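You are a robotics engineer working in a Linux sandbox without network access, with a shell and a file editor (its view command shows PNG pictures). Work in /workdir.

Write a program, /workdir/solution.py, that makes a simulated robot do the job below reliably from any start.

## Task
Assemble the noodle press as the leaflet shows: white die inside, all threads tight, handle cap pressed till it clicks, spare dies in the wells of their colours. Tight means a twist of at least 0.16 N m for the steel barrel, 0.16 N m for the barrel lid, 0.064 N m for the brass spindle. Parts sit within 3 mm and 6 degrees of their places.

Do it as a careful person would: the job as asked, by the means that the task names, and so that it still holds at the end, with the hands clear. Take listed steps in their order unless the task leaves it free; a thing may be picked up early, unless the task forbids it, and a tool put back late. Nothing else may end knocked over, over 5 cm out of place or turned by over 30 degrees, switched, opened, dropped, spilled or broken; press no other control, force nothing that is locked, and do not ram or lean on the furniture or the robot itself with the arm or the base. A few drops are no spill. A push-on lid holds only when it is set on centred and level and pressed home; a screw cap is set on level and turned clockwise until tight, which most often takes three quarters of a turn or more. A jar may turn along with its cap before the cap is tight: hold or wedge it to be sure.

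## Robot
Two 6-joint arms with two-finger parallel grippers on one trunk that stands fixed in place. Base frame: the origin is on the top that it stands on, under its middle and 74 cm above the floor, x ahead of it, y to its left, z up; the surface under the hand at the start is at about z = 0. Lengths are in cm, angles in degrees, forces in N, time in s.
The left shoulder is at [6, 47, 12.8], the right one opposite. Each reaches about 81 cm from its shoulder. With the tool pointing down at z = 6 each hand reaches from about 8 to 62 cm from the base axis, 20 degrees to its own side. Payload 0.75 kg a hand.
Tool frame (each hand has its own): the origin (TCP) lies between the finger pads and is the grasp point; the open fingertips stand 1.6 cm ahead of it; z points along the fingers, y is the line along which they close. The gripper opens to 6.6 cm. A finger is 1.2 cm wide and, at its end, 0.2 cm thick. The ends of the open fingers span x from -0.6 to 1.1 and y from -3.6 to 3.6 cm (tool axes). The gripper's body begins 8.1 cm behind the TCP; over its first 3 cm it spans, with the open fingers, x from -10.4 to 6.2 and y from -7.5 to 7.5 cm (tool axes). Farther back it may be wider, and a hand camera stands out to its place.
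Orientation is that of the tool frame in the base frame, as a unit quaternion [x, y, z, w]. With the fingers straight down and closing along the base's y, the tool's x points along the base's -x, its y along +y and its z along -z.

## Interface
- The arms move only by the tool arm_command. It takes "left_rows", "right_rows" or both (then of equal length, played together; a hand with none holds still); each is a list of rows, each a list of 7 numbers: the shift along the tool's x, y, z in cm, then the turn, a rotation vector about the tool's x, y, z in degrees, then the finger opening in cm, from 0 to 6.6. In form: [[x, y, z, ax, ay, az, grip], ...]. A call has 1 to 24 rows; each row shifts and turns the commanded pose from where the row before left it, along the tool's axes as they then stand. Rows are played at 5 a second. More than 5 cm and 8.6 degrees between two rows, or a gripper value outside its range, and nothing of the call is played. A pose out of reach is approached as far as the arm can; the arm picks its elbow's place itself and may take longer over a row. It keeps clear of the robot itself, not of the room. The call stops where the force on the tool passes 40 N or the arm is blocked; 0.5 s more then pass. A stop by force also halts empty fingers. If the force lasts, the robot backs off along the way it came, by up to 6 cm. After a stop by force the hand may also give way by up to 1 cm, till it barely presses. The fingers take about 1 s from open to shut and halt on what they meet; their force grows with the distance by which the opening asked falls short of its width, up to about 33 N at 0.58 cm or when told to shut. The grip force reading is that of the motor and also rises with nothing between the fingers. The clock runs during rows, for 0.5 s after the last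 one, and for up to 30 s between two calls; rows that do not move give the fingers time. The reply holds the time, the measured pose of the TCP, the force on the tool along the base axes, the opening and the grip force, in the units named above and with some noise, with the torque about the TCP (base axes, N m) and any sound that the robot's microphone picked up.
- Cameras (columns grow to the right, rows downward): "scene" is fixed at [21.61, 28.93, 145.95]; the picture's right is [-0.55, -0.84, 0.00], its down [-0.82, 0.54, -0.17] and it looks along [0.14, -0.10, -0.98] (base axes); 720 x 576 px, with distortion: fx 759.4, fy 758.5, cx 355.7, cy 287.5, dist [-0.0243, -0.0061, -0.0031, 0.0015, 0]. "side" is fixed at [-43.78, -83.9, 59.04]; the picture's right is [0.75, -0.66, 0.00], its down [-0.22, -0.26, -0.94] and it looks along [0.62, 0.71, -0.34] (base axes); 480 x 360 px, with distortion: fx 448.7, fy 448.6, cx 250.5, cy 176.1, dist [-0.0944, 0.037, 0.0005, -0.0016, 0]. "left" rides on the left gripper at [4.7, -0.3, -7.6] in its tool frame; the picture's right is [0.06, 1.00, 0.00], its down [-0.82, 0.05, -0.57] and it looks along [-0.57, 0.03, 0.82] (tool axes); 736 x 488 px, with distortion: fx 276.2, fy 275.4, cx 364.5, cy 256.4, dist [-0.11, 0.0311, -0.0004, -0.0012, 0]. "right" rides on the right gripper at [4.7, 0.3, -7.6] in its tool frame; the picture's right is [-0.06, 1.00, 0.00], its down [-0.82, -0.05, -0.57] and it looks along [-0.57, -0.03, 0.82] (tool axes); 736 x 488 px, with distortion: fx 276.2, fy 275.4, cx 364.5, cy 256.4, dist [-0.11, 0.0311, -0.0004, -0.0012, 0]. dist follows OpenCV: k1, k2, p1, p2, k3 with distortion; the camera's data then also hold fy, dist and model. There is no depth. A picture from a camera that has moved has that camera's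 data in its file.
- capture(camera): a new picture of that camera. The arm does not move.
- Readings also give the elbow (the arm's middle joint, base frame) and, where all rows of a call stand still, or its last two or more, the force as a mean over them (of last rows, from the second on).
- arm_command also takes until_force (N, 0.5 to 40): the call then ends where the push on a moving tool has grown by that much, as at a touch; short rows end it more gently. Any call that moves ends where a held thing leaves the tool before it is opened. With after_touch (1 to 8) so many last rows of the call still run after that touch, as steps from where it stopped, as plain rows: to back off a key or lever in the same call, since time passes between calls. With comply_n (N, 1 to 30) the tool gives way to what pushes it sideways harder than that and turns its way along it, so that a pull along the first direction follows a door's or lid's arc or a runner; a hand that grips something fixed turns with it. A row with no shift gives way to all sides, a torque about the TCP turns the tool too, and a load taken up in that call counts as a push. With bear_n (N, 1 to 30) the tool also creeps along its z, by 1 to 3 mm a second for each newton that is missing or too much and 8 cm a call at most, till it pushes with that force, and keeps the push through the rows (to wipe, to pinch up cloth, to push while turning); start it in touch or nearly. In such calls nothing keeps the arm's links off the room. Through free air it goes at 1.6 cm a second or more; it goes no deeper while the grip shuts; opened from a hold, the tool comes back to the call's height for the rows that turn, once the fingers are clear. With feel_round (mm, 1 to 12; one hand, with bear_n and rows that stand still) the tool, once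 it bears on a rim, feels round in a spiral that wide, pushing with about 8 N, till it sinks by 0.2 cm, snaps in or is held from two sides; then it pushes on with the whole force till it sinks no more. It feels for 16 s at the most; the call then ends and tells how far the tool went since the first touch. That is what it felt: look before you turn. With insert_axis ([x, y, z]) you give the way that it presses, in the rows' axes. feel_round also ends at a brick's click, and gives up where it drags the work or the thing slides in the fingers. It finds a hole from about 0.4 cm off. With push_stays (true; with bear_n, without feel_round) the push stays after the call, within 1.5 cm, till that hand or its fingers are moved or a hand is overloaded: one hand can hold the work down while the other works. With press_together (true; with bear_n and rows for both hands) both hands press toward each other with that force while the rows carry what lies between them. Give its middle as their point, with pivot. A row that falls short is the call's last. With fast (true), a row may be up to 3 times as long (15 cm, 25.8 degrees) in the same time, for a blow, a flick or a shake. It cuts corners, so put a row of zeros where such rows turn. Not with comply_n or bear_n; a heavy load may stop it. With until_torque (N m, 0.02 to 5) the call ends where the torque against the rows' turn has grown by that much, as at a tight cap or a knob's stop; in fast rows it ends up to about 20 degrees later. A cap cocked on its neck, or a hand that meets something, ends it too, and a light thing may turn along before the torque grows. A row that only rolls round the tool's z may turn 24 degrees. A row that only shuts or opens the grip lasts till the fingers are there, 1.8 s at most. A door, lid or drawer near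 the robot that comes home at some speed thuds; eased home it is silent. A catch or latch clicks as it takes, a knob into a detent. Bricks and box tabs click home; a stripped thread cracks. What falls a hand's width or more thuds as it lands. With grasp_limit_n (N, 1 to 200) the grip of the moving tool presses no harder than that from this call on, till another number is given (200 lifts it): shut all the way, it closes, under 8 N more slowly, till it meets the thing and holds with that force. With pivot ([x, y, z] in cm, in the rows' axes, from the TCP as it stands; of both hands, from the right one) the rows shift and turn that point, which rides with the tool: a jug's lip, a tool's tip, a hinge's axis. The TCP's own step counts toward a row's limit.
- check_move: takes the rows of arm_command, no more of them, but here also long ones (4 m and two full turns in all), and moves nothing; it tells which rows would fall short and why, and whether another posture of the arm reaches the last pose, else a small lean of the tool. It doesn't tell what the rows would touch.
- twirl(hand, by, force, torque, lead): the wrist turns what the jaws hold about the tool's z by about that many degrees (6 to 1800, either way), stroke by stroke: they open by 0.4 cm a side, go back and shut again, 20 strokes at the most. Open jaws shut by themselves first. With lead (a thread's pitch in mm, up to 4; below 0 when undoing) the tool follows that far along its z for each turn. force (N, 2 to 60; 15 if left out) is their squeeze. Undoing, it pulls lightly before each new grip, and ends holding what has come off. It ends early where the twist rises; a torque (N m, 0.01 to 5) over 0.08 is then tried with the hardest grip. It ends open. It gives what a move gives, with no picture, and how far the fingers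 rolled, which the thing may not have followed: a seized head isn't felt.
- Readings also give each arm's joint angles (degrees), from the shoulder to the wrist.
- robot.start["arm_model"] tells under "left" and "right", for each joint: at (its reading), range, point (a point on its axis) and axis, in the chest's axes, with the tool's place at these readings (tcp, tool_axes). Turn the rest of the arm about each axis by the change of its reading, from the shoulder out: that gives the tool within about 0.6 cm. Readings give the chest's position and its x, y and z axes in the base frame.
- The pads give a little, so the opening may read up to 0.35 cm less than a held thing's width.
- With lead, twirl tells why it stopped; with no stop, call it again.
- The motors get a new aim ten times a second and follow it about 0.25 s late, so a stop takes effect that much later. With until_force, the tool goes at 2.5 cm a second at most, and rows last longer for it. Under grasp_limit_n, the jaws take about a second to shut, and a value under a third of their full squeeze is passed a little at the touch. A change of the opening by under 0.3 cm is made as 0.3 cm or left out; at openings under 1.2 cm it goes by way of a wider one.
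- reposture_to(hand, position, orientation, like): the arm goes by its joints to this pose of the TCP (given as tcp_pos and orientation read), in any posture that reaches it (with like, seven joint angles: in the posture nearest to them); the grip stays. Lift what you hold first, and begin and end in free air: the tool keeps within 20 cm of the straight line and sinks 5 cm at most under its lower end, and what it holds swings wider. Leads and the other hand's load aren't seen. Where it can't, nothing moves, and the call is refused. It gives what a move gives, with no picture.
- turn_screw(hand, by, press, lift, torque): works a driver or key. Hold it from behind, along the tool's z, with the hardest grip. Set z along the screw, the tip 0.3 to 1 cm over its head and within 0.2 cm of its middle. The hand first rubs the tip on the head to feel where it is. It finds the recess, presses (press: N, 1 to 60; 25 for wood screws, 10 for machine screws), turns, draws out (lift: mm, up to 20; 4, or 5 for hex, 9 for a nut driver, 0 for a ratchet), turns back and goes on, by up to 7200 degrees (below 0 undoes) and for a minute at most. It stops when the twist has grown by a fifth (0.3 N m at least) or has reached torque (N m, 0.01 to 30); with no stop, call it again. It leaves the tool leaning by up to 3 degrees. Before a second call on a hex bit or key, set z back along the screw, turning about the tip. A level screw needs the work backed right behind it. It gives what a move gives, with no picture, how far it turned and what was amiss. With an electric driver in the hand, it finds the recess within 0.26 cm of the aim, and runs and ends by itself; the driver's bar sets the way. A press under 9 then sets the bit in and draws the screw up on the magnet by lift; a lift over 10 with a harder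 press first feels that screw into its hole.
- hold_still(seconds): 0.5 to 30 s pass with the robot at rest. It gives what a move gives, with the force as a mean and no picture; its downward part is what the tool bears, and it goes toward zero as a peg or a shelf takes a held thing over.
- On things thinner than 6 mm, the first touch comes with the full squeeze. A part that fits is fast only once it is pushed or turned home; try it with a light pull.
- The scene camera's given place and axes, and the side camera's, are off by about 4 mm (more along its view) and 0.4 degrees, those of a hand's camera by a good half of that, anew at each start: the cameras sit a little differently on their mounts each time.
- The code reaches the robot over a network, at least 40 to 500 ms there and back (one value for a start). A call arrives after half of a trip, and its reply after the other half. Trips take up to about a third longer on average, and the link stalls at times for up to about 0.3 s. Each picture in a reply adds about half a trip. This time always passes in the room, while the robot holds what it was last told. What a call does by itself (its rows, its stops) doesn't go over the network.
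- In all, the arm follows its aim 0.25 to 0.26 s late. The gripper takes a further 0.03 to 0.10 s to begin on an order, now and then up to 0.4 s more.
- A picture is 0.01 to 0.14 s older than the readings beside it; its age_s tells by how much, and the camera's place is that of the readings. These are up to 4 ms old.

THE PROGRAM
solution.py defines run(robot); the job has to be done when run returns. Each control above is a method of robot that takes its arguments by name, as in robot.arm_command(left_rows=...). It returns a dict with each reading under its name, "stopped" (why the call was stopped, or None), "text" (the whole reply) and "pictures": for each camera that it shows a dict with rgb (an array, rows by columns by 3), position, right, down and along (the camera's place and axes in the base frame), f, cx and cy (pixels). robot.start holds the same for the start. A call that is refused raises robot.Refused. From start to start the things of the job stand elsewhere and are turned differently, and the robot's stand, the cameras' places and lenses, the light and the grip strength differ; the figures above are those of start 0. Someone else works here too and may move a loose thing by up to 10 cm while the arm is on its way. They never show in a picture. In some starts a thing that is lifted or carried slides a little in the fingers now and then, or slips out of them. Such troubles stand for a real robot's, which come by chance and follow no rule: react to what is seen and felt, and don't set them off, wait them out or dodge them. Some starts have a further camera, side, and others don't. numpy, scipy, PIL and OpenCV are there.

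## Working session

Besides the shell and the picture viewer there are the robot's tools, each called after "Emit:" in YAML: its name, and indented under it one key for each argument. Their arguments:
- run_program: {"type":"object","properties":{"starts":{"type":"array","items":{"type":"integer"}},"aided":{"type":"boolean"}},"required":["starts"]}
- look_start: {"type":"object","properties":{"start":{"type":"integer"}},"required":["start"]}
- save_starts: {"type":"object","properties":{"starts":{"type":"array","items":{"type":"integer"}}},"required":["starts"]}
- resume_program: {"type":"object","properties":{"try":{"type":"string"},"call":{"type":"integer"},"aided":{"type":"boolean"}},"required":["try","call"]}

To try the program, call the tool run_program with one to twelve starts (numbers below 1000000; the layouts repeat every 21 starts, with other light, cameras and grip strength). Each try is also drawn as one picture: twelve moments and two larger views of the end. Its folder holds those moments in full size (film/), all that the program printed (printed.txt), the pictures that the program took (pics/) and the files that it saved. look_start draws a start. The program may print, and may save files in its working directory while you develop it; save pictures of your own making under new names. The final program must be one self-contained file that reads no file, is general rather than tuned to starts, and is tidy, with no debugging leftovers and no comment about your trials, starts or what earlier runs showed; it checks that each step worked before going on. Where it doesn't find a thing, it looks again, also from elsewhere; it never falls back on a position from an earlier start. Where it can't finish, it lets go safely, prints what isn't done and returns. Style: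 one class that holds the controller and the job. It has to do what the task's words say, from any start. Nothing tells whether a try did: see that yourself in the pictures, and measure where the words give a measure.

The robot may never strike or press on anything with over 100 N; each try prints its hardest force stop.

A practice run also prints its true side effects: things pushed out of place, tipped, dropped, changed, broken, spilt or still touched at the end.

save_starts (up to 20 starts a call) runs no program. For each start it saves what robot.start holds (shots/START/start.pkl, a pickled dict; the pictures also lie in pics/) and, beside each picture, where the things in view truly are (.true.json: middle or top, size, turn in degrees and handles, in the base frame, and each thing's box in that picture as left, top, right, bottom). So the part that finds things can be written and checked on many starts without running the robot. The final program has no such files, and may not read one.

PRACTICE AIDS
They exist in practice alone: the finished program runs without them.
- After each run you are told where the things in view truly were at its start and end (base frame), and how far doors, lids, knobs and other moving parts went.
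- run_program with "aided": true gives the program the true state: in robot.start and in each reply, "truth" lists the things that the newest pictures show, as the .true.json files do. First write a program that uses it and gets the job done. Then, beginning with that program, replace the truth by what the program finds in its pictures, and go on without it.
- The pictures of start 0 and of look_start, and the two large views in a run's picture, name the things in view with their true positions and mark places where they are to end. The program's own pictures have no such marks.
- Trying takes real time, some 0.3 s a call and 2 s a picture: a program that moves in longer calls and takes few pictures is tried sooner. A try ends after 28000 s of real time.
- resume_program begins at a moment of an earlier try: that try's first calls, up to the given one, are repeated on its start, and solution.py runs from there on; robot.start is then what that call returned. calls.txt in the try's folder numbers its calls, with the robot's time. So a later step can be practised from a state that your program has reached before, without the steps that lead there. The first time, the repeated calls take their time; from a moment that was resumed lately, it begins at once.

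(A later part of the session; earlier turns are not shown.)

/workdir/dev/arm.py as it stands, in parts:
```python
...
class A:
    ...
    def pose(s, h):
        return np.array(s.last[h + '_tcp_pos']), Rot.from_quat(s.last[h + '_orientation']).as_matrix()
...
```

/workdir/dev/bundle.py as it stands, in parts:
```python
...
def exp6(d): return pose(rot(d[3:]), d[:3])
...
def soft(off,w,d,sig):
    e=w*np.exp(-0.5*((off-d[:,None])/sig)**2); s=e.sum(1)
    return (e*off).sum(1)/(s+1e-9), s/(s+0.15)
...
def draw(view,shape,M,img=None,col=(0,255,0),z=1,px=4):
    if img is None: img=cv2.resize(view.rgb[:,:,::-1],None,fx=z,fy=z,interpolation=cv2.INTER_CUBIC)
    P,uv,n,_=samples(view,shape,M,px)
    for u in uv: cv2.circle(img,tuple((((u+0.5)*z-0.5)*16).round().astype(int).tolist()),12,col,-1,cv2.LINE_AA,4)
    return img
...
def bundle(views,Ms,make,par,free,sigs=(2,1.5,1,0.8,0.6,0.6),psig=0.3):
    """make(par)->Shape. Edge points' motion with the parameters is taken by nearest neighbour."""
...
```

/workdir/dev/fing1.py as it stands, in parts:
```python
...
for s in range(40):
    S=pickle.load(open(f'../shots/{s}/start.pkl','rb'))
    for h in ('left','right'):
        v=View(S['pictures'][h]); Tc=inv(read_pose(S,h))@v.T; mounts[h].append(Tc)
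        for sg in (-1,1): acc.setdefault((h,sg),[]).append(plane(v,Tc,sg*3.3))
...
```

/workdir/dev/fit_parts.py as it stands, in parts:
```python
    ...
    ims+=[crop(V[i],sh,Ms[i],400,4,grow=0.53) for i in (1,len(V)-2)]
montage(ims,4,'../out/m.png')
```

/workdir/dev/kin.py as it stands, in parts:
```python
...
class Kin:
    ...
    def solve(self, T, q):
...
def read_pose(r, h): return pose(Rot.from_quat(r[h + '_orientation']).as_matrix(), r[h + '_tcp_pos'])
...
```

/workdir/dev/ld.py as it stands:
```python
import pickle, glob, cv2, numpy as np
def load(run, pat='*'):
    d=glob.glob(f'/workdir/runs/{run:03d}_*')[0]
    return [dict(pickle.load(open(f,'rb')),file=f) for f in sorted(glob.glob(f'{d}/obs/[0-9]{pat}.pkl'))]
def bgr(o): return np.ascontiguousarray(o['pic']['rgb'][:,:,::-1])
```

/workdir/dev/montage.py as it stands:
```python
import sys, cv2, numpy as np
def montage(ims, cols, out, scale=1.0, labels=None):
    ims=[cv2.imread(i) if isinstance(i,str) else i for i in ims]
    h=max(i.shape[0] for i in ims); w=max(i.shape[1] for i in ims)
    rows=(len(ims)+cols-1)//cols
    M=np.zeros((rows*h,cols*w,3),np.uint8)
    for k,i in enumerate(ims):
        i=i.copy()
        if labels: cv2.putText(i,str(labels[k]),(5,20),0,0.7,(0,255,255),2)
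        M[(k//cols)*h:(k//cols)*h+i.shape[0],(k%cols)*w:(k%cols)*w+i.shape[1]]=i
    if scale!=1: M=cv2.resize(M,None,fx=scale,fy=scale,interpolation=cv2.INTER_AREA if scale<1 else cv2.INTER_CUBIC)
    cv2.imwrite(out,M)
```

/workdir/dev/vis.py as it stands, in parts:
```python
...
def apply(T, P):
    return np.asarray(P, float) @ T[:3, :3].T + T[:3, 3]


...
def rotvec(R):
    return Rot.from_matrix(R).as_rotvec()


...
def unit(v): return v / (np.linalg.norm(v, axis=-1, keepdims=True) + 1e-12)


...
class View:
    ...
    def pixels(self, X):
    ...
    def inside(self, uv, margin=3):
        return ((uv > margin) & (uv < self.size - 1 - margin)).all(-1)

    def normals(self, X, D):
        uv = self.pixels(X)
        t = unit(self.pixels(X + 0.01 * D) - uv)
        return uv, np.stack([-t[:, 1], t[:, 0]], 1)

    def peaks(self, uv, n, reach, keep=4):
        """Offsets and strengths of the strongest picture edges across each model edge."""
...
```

View /workdir/out/m.png

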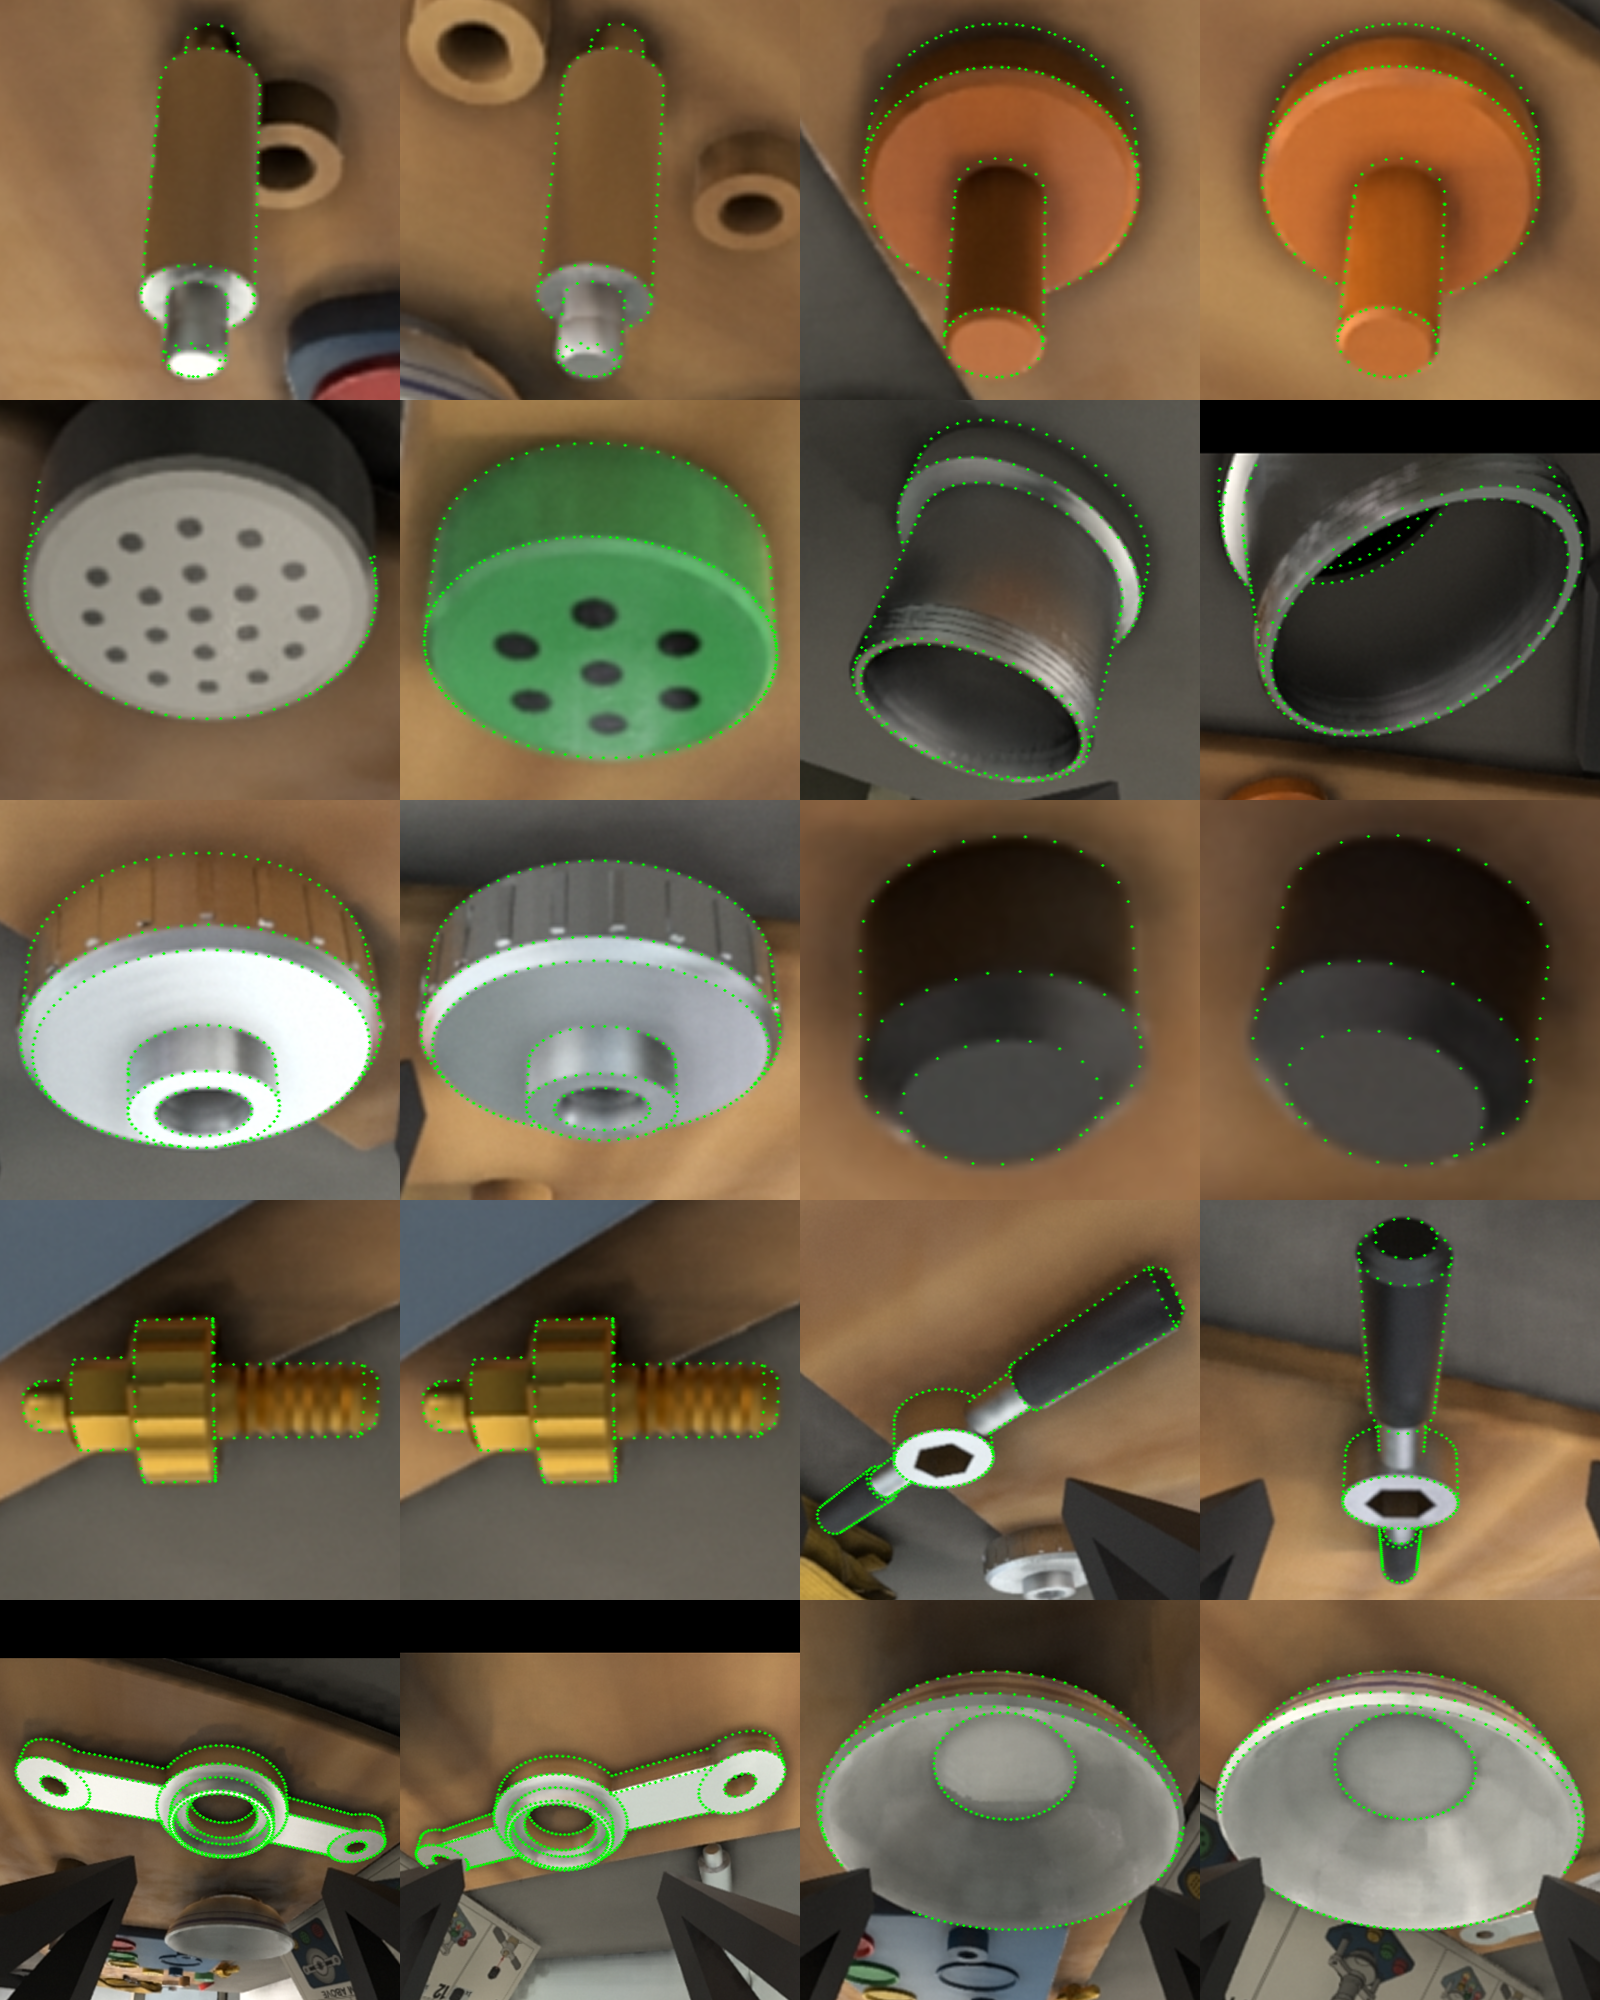

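```bash
cd /workdir
cd dev; python3 -c "
from ld import *; from kin import *
np.set_printoptions(linewidth=200,suppress=True,precision=1)
for o in load(7)[::3]:
    h=o['cam']; T=read_pose(o['read'],h); p,R=o['cmd'][h]
    print(o['tag'],h,p,(T[:3,3]-p),np.degrees(rotvec(T[:3,:3]@R.T)),np.round(o['read'][h+'_joint angles']).astype(int))
"; head -3 ../runs/007*/printed.txt
```

```text
fing left [45. 25. 32.] [-0.2  0.   0.5] [-0.2 -0.5  0.3] [ 49 -11   0 112 -80  48  92]
fing left [45. 25. 32.] [-0.2 -0.   0.2] [-0.3 -0.3  0. ] [ 48 -11   0 113 -81  47  93]
fing left [45. 25. 32.] [-0.1 -0.   0.1] [-0.2 -0.2  0. ] [ 48 -11   0 113 -81  47  93]
fing right [ 45. -25.  32.] [-0.2 -0.3  0.4] [ 0.9 -0.3 -0.3] [ 48 -12   0 113 -80  47  93]
fing right [ 45. -25.  32.] [-0.1 -0.3  0.1] [0.6 0.2 0.2] [ 48 -12   0 113 -80  46  92]
bowl left [44.6 31.6  8.9] [ 0.1 -0.1  0.5] [-0.  -0.5 -0. ] [   6   15    0  104   39   66 -108]
bowl left [44.4 28.5  9.7] [0.  0.  0.7] [-0.4 -0.6  0.1] [26 13  0 97  0 64  0]
bowl left [44.2 28.2  9.7] [ 0.  -0.2  0.7] [-0.3 -0.3 -0.3] [ 31  18   0  91 -10  74 108]
pillar left [31.1 25.5 12.3] [ 0.1 -0.   0.6] [-0.4 -0.6 -0.2] [ 44   3   0 106  -5  79 -29]
pillar left [32.9 26.9 12.1] [ 0.1 -0.   0.6] [-0.  -0.9 -0.2] [ 33   7   0 102   7  84  27]
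pillar left [33.5 50.3  6.8] [0.2 0.  0.5] [-0.3 -0.8  0.1] [ -14   -5    0  128   12   60 -114]
pillar left [32.9 47.5  6.2] [ 0.2 -0.3  0.6] [-0.6 -0.8  0.2] [ 24  -4   0 135 -40  61 124]
bridge left [40.  43.8  7.7] [0.2 0.  0.5] [-0.3 -0.9 -0.1] [ -14    5    0  121   40   63 -117]
bridge left [40.6 40.8  8.5] [ 0.  -0.   0.6] [-0.6 -0.7 -0.1] [ 10   1   0 116   1  57  -1]
bridge left [40.5 40.4  8.5] [ 0.2 -0.2  0.6] [-0.5 -0.5 -0.1] [ 16   6   0 110 -10  66 110]
die left [24.1 43.9  5.1] [0.2 0.  1.9] [-0.5 -0.9 -0.3] [ 14 -19   0 142  -5  65 -25]
die left [22.2 44.6  5.7] [0.  0.1 2.3] [-0.9 -0.9  0.1] [ 48 -25   0 152 -34  70 130]
die right [48.2 -8.6  5.7] [-0.6 -0.4  1. ] [ 0.8 -0.   1.6] [ 54  42   0  64 -36  71  92]
die right [49.1 -9.6  5.7] [-0.6 -0.5  0.7] [ 0.6 -0.   1.6] [ 29  43   0  62  37  74 -95]
piston left [21.  33.6  7.4] [0.1 0.1 2.4] [-0.3 -0.8 -0.2] [   9  -20    0  144   35   71 -124]
piston left [22.6 31.7  6. ] [0.3 0.1 2.5] [-0.4 -1.  -0.2] [ 37  -9   0 130   6  72  23]
handle right [ 33.4 -27.2   5.5] [-0.1 -0.6 -1.1] [ 1.3 -0.1  1.6] [ 40   7   0 120 -11  55 108]
handle right [ 32.4 -26.8   5.5] [-0.  -0.7 -1. ] [ 1.2 -0.2  1.7] [ 34  -8   0 148  32   6 -35]
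handle right [ 33.2 -27.1   5.5] [-0.  -0.9 -1.2] [ 1.  -0.3  1.8] [  14    9    0  126   44   57 -123]
barrel left [15.6 25.2  8.2] [0.1 0.3 2.5] [-0.2 -1.1 -0.4] [  38  -15    0  137   36   70 -121]
barrel left [15.3 22.2 10.3] [0.1 0.2 2.3] [-0.2 -1.  -0.3] [ 64  -6   0 118   6  81  25]
lid right [ 43.8 -27.5   7. ] [-0.2 -0.5 -1.1] [ 1.  -0.   1.5] [ 31  20   0  97 -10  65 106]
lid right [ 43.1 -27.4   6.1] [-0.1 -0.7 -0.9] [ 1.3 -0.3  1.5] [ 26   4   0 130  16  10 -18]
lid right [ 43.8 -27.8   6.1] [-0.1 -0.6 -1.1] [ 0.9 -0.3  1.3] [  10   20    0  106   42   60 -113]
spindle left [49.9  3.8  6.2] [-0.9  1.1  2.8] [1.2 0.7 4.2] [46 31  0 77 -5 38  8]
cap left [26.5  2.3  5.7] [-0.8  3.1  1.4] [ 1.4  0.4 -4.7] [  50   26    0   91   37   69 -106]
cap left [26.5  0.7  5.6] [-1.   3.2  1.4] [ 1.4  0.5 -4.2] [66 25  0 86  0 66 -5]
cap left [26.8  2.3  5.7] [-0.9  3.1  1.5] [ 1.1  0.4 -4.5] [ 69  26   0  84 -10  73 101]
['press foot', 'pastry board']
right [ 35.  -26.3  13. ] err [-0.59 -1.15 -2.82] [0.2 1.8 1.8] None 350.0
right [ 43.8 -27.5  13. ] err [-0.4  -0.73 -3.04] [-0.3  2.   1.4] None 428.0
```

```bash
cd /workdir/dev; cat > fing2.py <<'EOF'
from montage import *; from ld import *; from kin import *; from bundle import *
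class Wire:
    def __init__(s,segs): s.segs=np.array(segs,float)
    def edges(s,eye,step):
        P=[];D=[]
        for a,b,k in s.segs:
            k=int(k[0]); t=(np.arange(k)+.5)/k; P.append(a+np.outer(t,b-a)); D.append(np.tile(unit(b-a),(k,1)))
        P=np.vstack(P); return P,np.vstack(D),P
def lines(p,w):
    S=[]
    for s in(-1,1):
        f=lambda x,y,z:np.array([x,s*(y+w/2),z])
        A0,A1,B0,B1=f(p['ax0'],p['ay0'],-5),f(p['ax1'],p['ay1'],p['zt']),f(p['bx0'],p['by0'],-3),f(p['bx1'],p['by1'],p['zt'])
        I1=f(p['bx1'],p['ay1'],p['zt'])
        S+=[(A0,A1+(A0-A1)*0.02,[30]*3),(B0,B1+(B0-B1)*0.03,[24]*3),(A1+(I1-A1)*.15,A1+(I1-A1)*.85,[8]*3)]
    return Wire(S)
par=dict(ax0=-1.2,ay0=0.1,ax1=-0.1,ay1=0,zt=1.55,bx0=1.7,by0=1.0,bx1=0.85,by1=0.15)
data=[]
for o in load(7,'*fing'):
    h=o['cam']; v=View(o['pic']); 
    if o['read'][h+'_width']>2: data.append((v,('r',h),o['read'][h+'_width']))
for s in range(40):
    S=pickle.load(open(f'../shots/{s}/start.pkl','rb'))
    for h in('left','right'): data.append((View(S['pictures'][h]),(s,h),S[h+'_width']))
def nominal(h):
    s=1 if h=='left' else -1; R=np.array([[0.06*s,-0.8168,-0.5738],[0.9982,0.0489*s,0.0346*s],[0,-0.5749,0.8182]]); U,_,Vt=np.linalg.svd(R)
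    return pose(U@Vt,(4.69,-0.28*s,-7.56))
keys=sorted({k for _,k,_ in data},key=str); X={k:np.zeros(6) for k in keys}; names=list(par)
for sig in(8,6,4,3,2,1.5,1,.8,.6,.6):
    H=np.eye(9)/.5**2; b=np.zeros(9); blk={k:[np.diag(1/np.r_[[.2]*3,[.005]*3]**2),np.zeros((6,9)),None] for k in keys}; sc=[]
    for k in keys: blk[k][2]=-blk[k][0]@X[k]
    for v,k,w in data:
        Mf=lambda x:inv(nominal(k[1])@exp6(x)); M=Mf(X[k]); P,D,_=lines(par,w).edges(0,0)
        uv,n=v.normals(apply(M,P),D@M[:3,:3].T); off,ww=v.peaks(uv,n,int(2.5*sig+1)); y,c=soft(off,ww,np.zeros(len(P)),sig); sc.append(c.mean()); c=c*v.inside(uv)/sig**2/4
        J=np.stack([((v.pixels(apply(Mf(X[k]+1e-4*e),P))-uv)*n).sum(1)/1e-4 for e in np.eye(6)],1)
        G=np.stack([((v.pixels(apply(M,lines({**par,a:par[a]+1e-4},w).edges(0,0)[0]))-uv)*n).sum(1)/1e-4 for a in names],1)
        blk[k][0]+=J.T@(J*c[:,None]); blk[k][1]+=J.T@(G*c[:,None]); blk[k][2]+=J.T@(c*y); H+=G.T@(G*c[:,None]); b+=G.T@(c*y)
    for A,B,e in blk.values(): Ai=np.linalg.inv(A); H-=B.T@Ai@B; b-=B.T@Ai@e
    d=np.linalg.solve(H,b)
    for a,x in zip(names,d): par[a]+=x
    for k,(A,B,e) in blk.items(): X[k]+=np.linalg.solve(A,e-B@d)
print({a:round(float(x),3) for a,x in par.items()},np.sqrt(np.diag(np.linalg.inv(H))).round(3)); print(np.round(sc[:12],2),np.percentile(sc,[0,5,50]))
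for h in('left','right'):
    A=np.array([X[k] for k in keys if k[1]==h]); print(h,A.mean(0).round(4),A.std(0).round(4),X['r',h].round(4),X[19,h].round(4),X[0,h].round(4))
ims=[]
for v,k,w in (data[0],data[4]):
    im=np.clip(v.rgb[:,:,::-1]*2.5,0,255).astype(np.uint8); ims.append(draw(v,lines(par,w),inv(nominal(k[1])@exp6(X[k])),np.ascontiguousarray(im))[180:])
montage(ims,2,'../out/m.png')
EOF
python3 fing2.py
```

```text
{'ax0': -2.564, 'ay0': 0.688, 'ax1': -0.202, 'ay1': 0.029, 'zt': 1.49, 'bx0': 1.704, 'by0': 2.125, 'bx1': 0.749, 'by1': 0.364} [0.03  0.01  0.026 0.008 0.032 0.029 0.062 0.031 0.072]
[0.48 0.47 0.48 0.47 0.44 0.88 0.9  0.9  0.89 0.89 0.48 0.86] [0.41954228 0.46584819 0.82772213]
left [ 0.0248  0.0132  0.0354 -0.0004  0.0013  0.0014] [0.1436 0.1292 0.3084 0.0018 0.003  0.0045] [-0.0882 -0.2006  0.3808  0.0028 -0.0009 -0.0014] [-0.1009  0.1918 -0.0418  0.002  -0.0006 -0.0018] [ 0.0944 -0.1786  0.4688  0.0006  0.0012 -0.    ]
right [ 0.0379 -0.0139 -0.0359  0.0003 -0.0007 -0.0003] [0.1293 0.1144 0.2741 0.0018 0.0017 0.0023] [ 0.1411  0.0046 -0.2826  0.0005 -0.0016 -0.0006] [ 0.1384 -0.0036 -0.2621 -0.0012 -0.001  -0.0006] [-0.0406 -0.103   0.0406  0.0019 -0.0016 -0.0022]
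```

View /workdir/out/m.png

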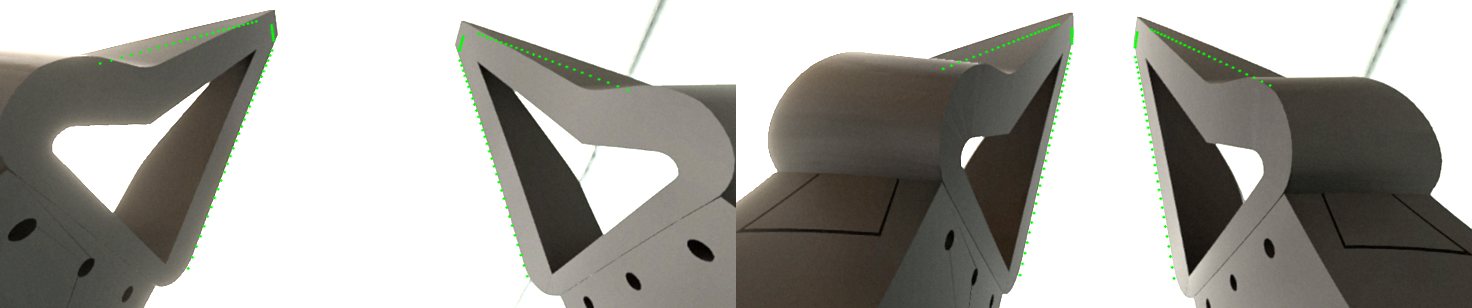

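```bash
cd /workdir && ls dev dev/out runs && cat dev/vis.py
```

```text
dev:
__pycache__
an1.py
an2.py
arm.py
bundle.py
cal1.py
cal2.py
fing1.py
fing2.py
fit_foot.py
fit_foot2.py
fit_foot3.py
fit_parts.py
kin.py
ld.py
montage.py
parts0.py
rect.py
truth.py
vis.py

runs:
003_start0
004_start0
005_start1
005_start2
005_start3
006_start0
006_start4
007_start19ls: cannot access 'dev/out': No such file or directory
```

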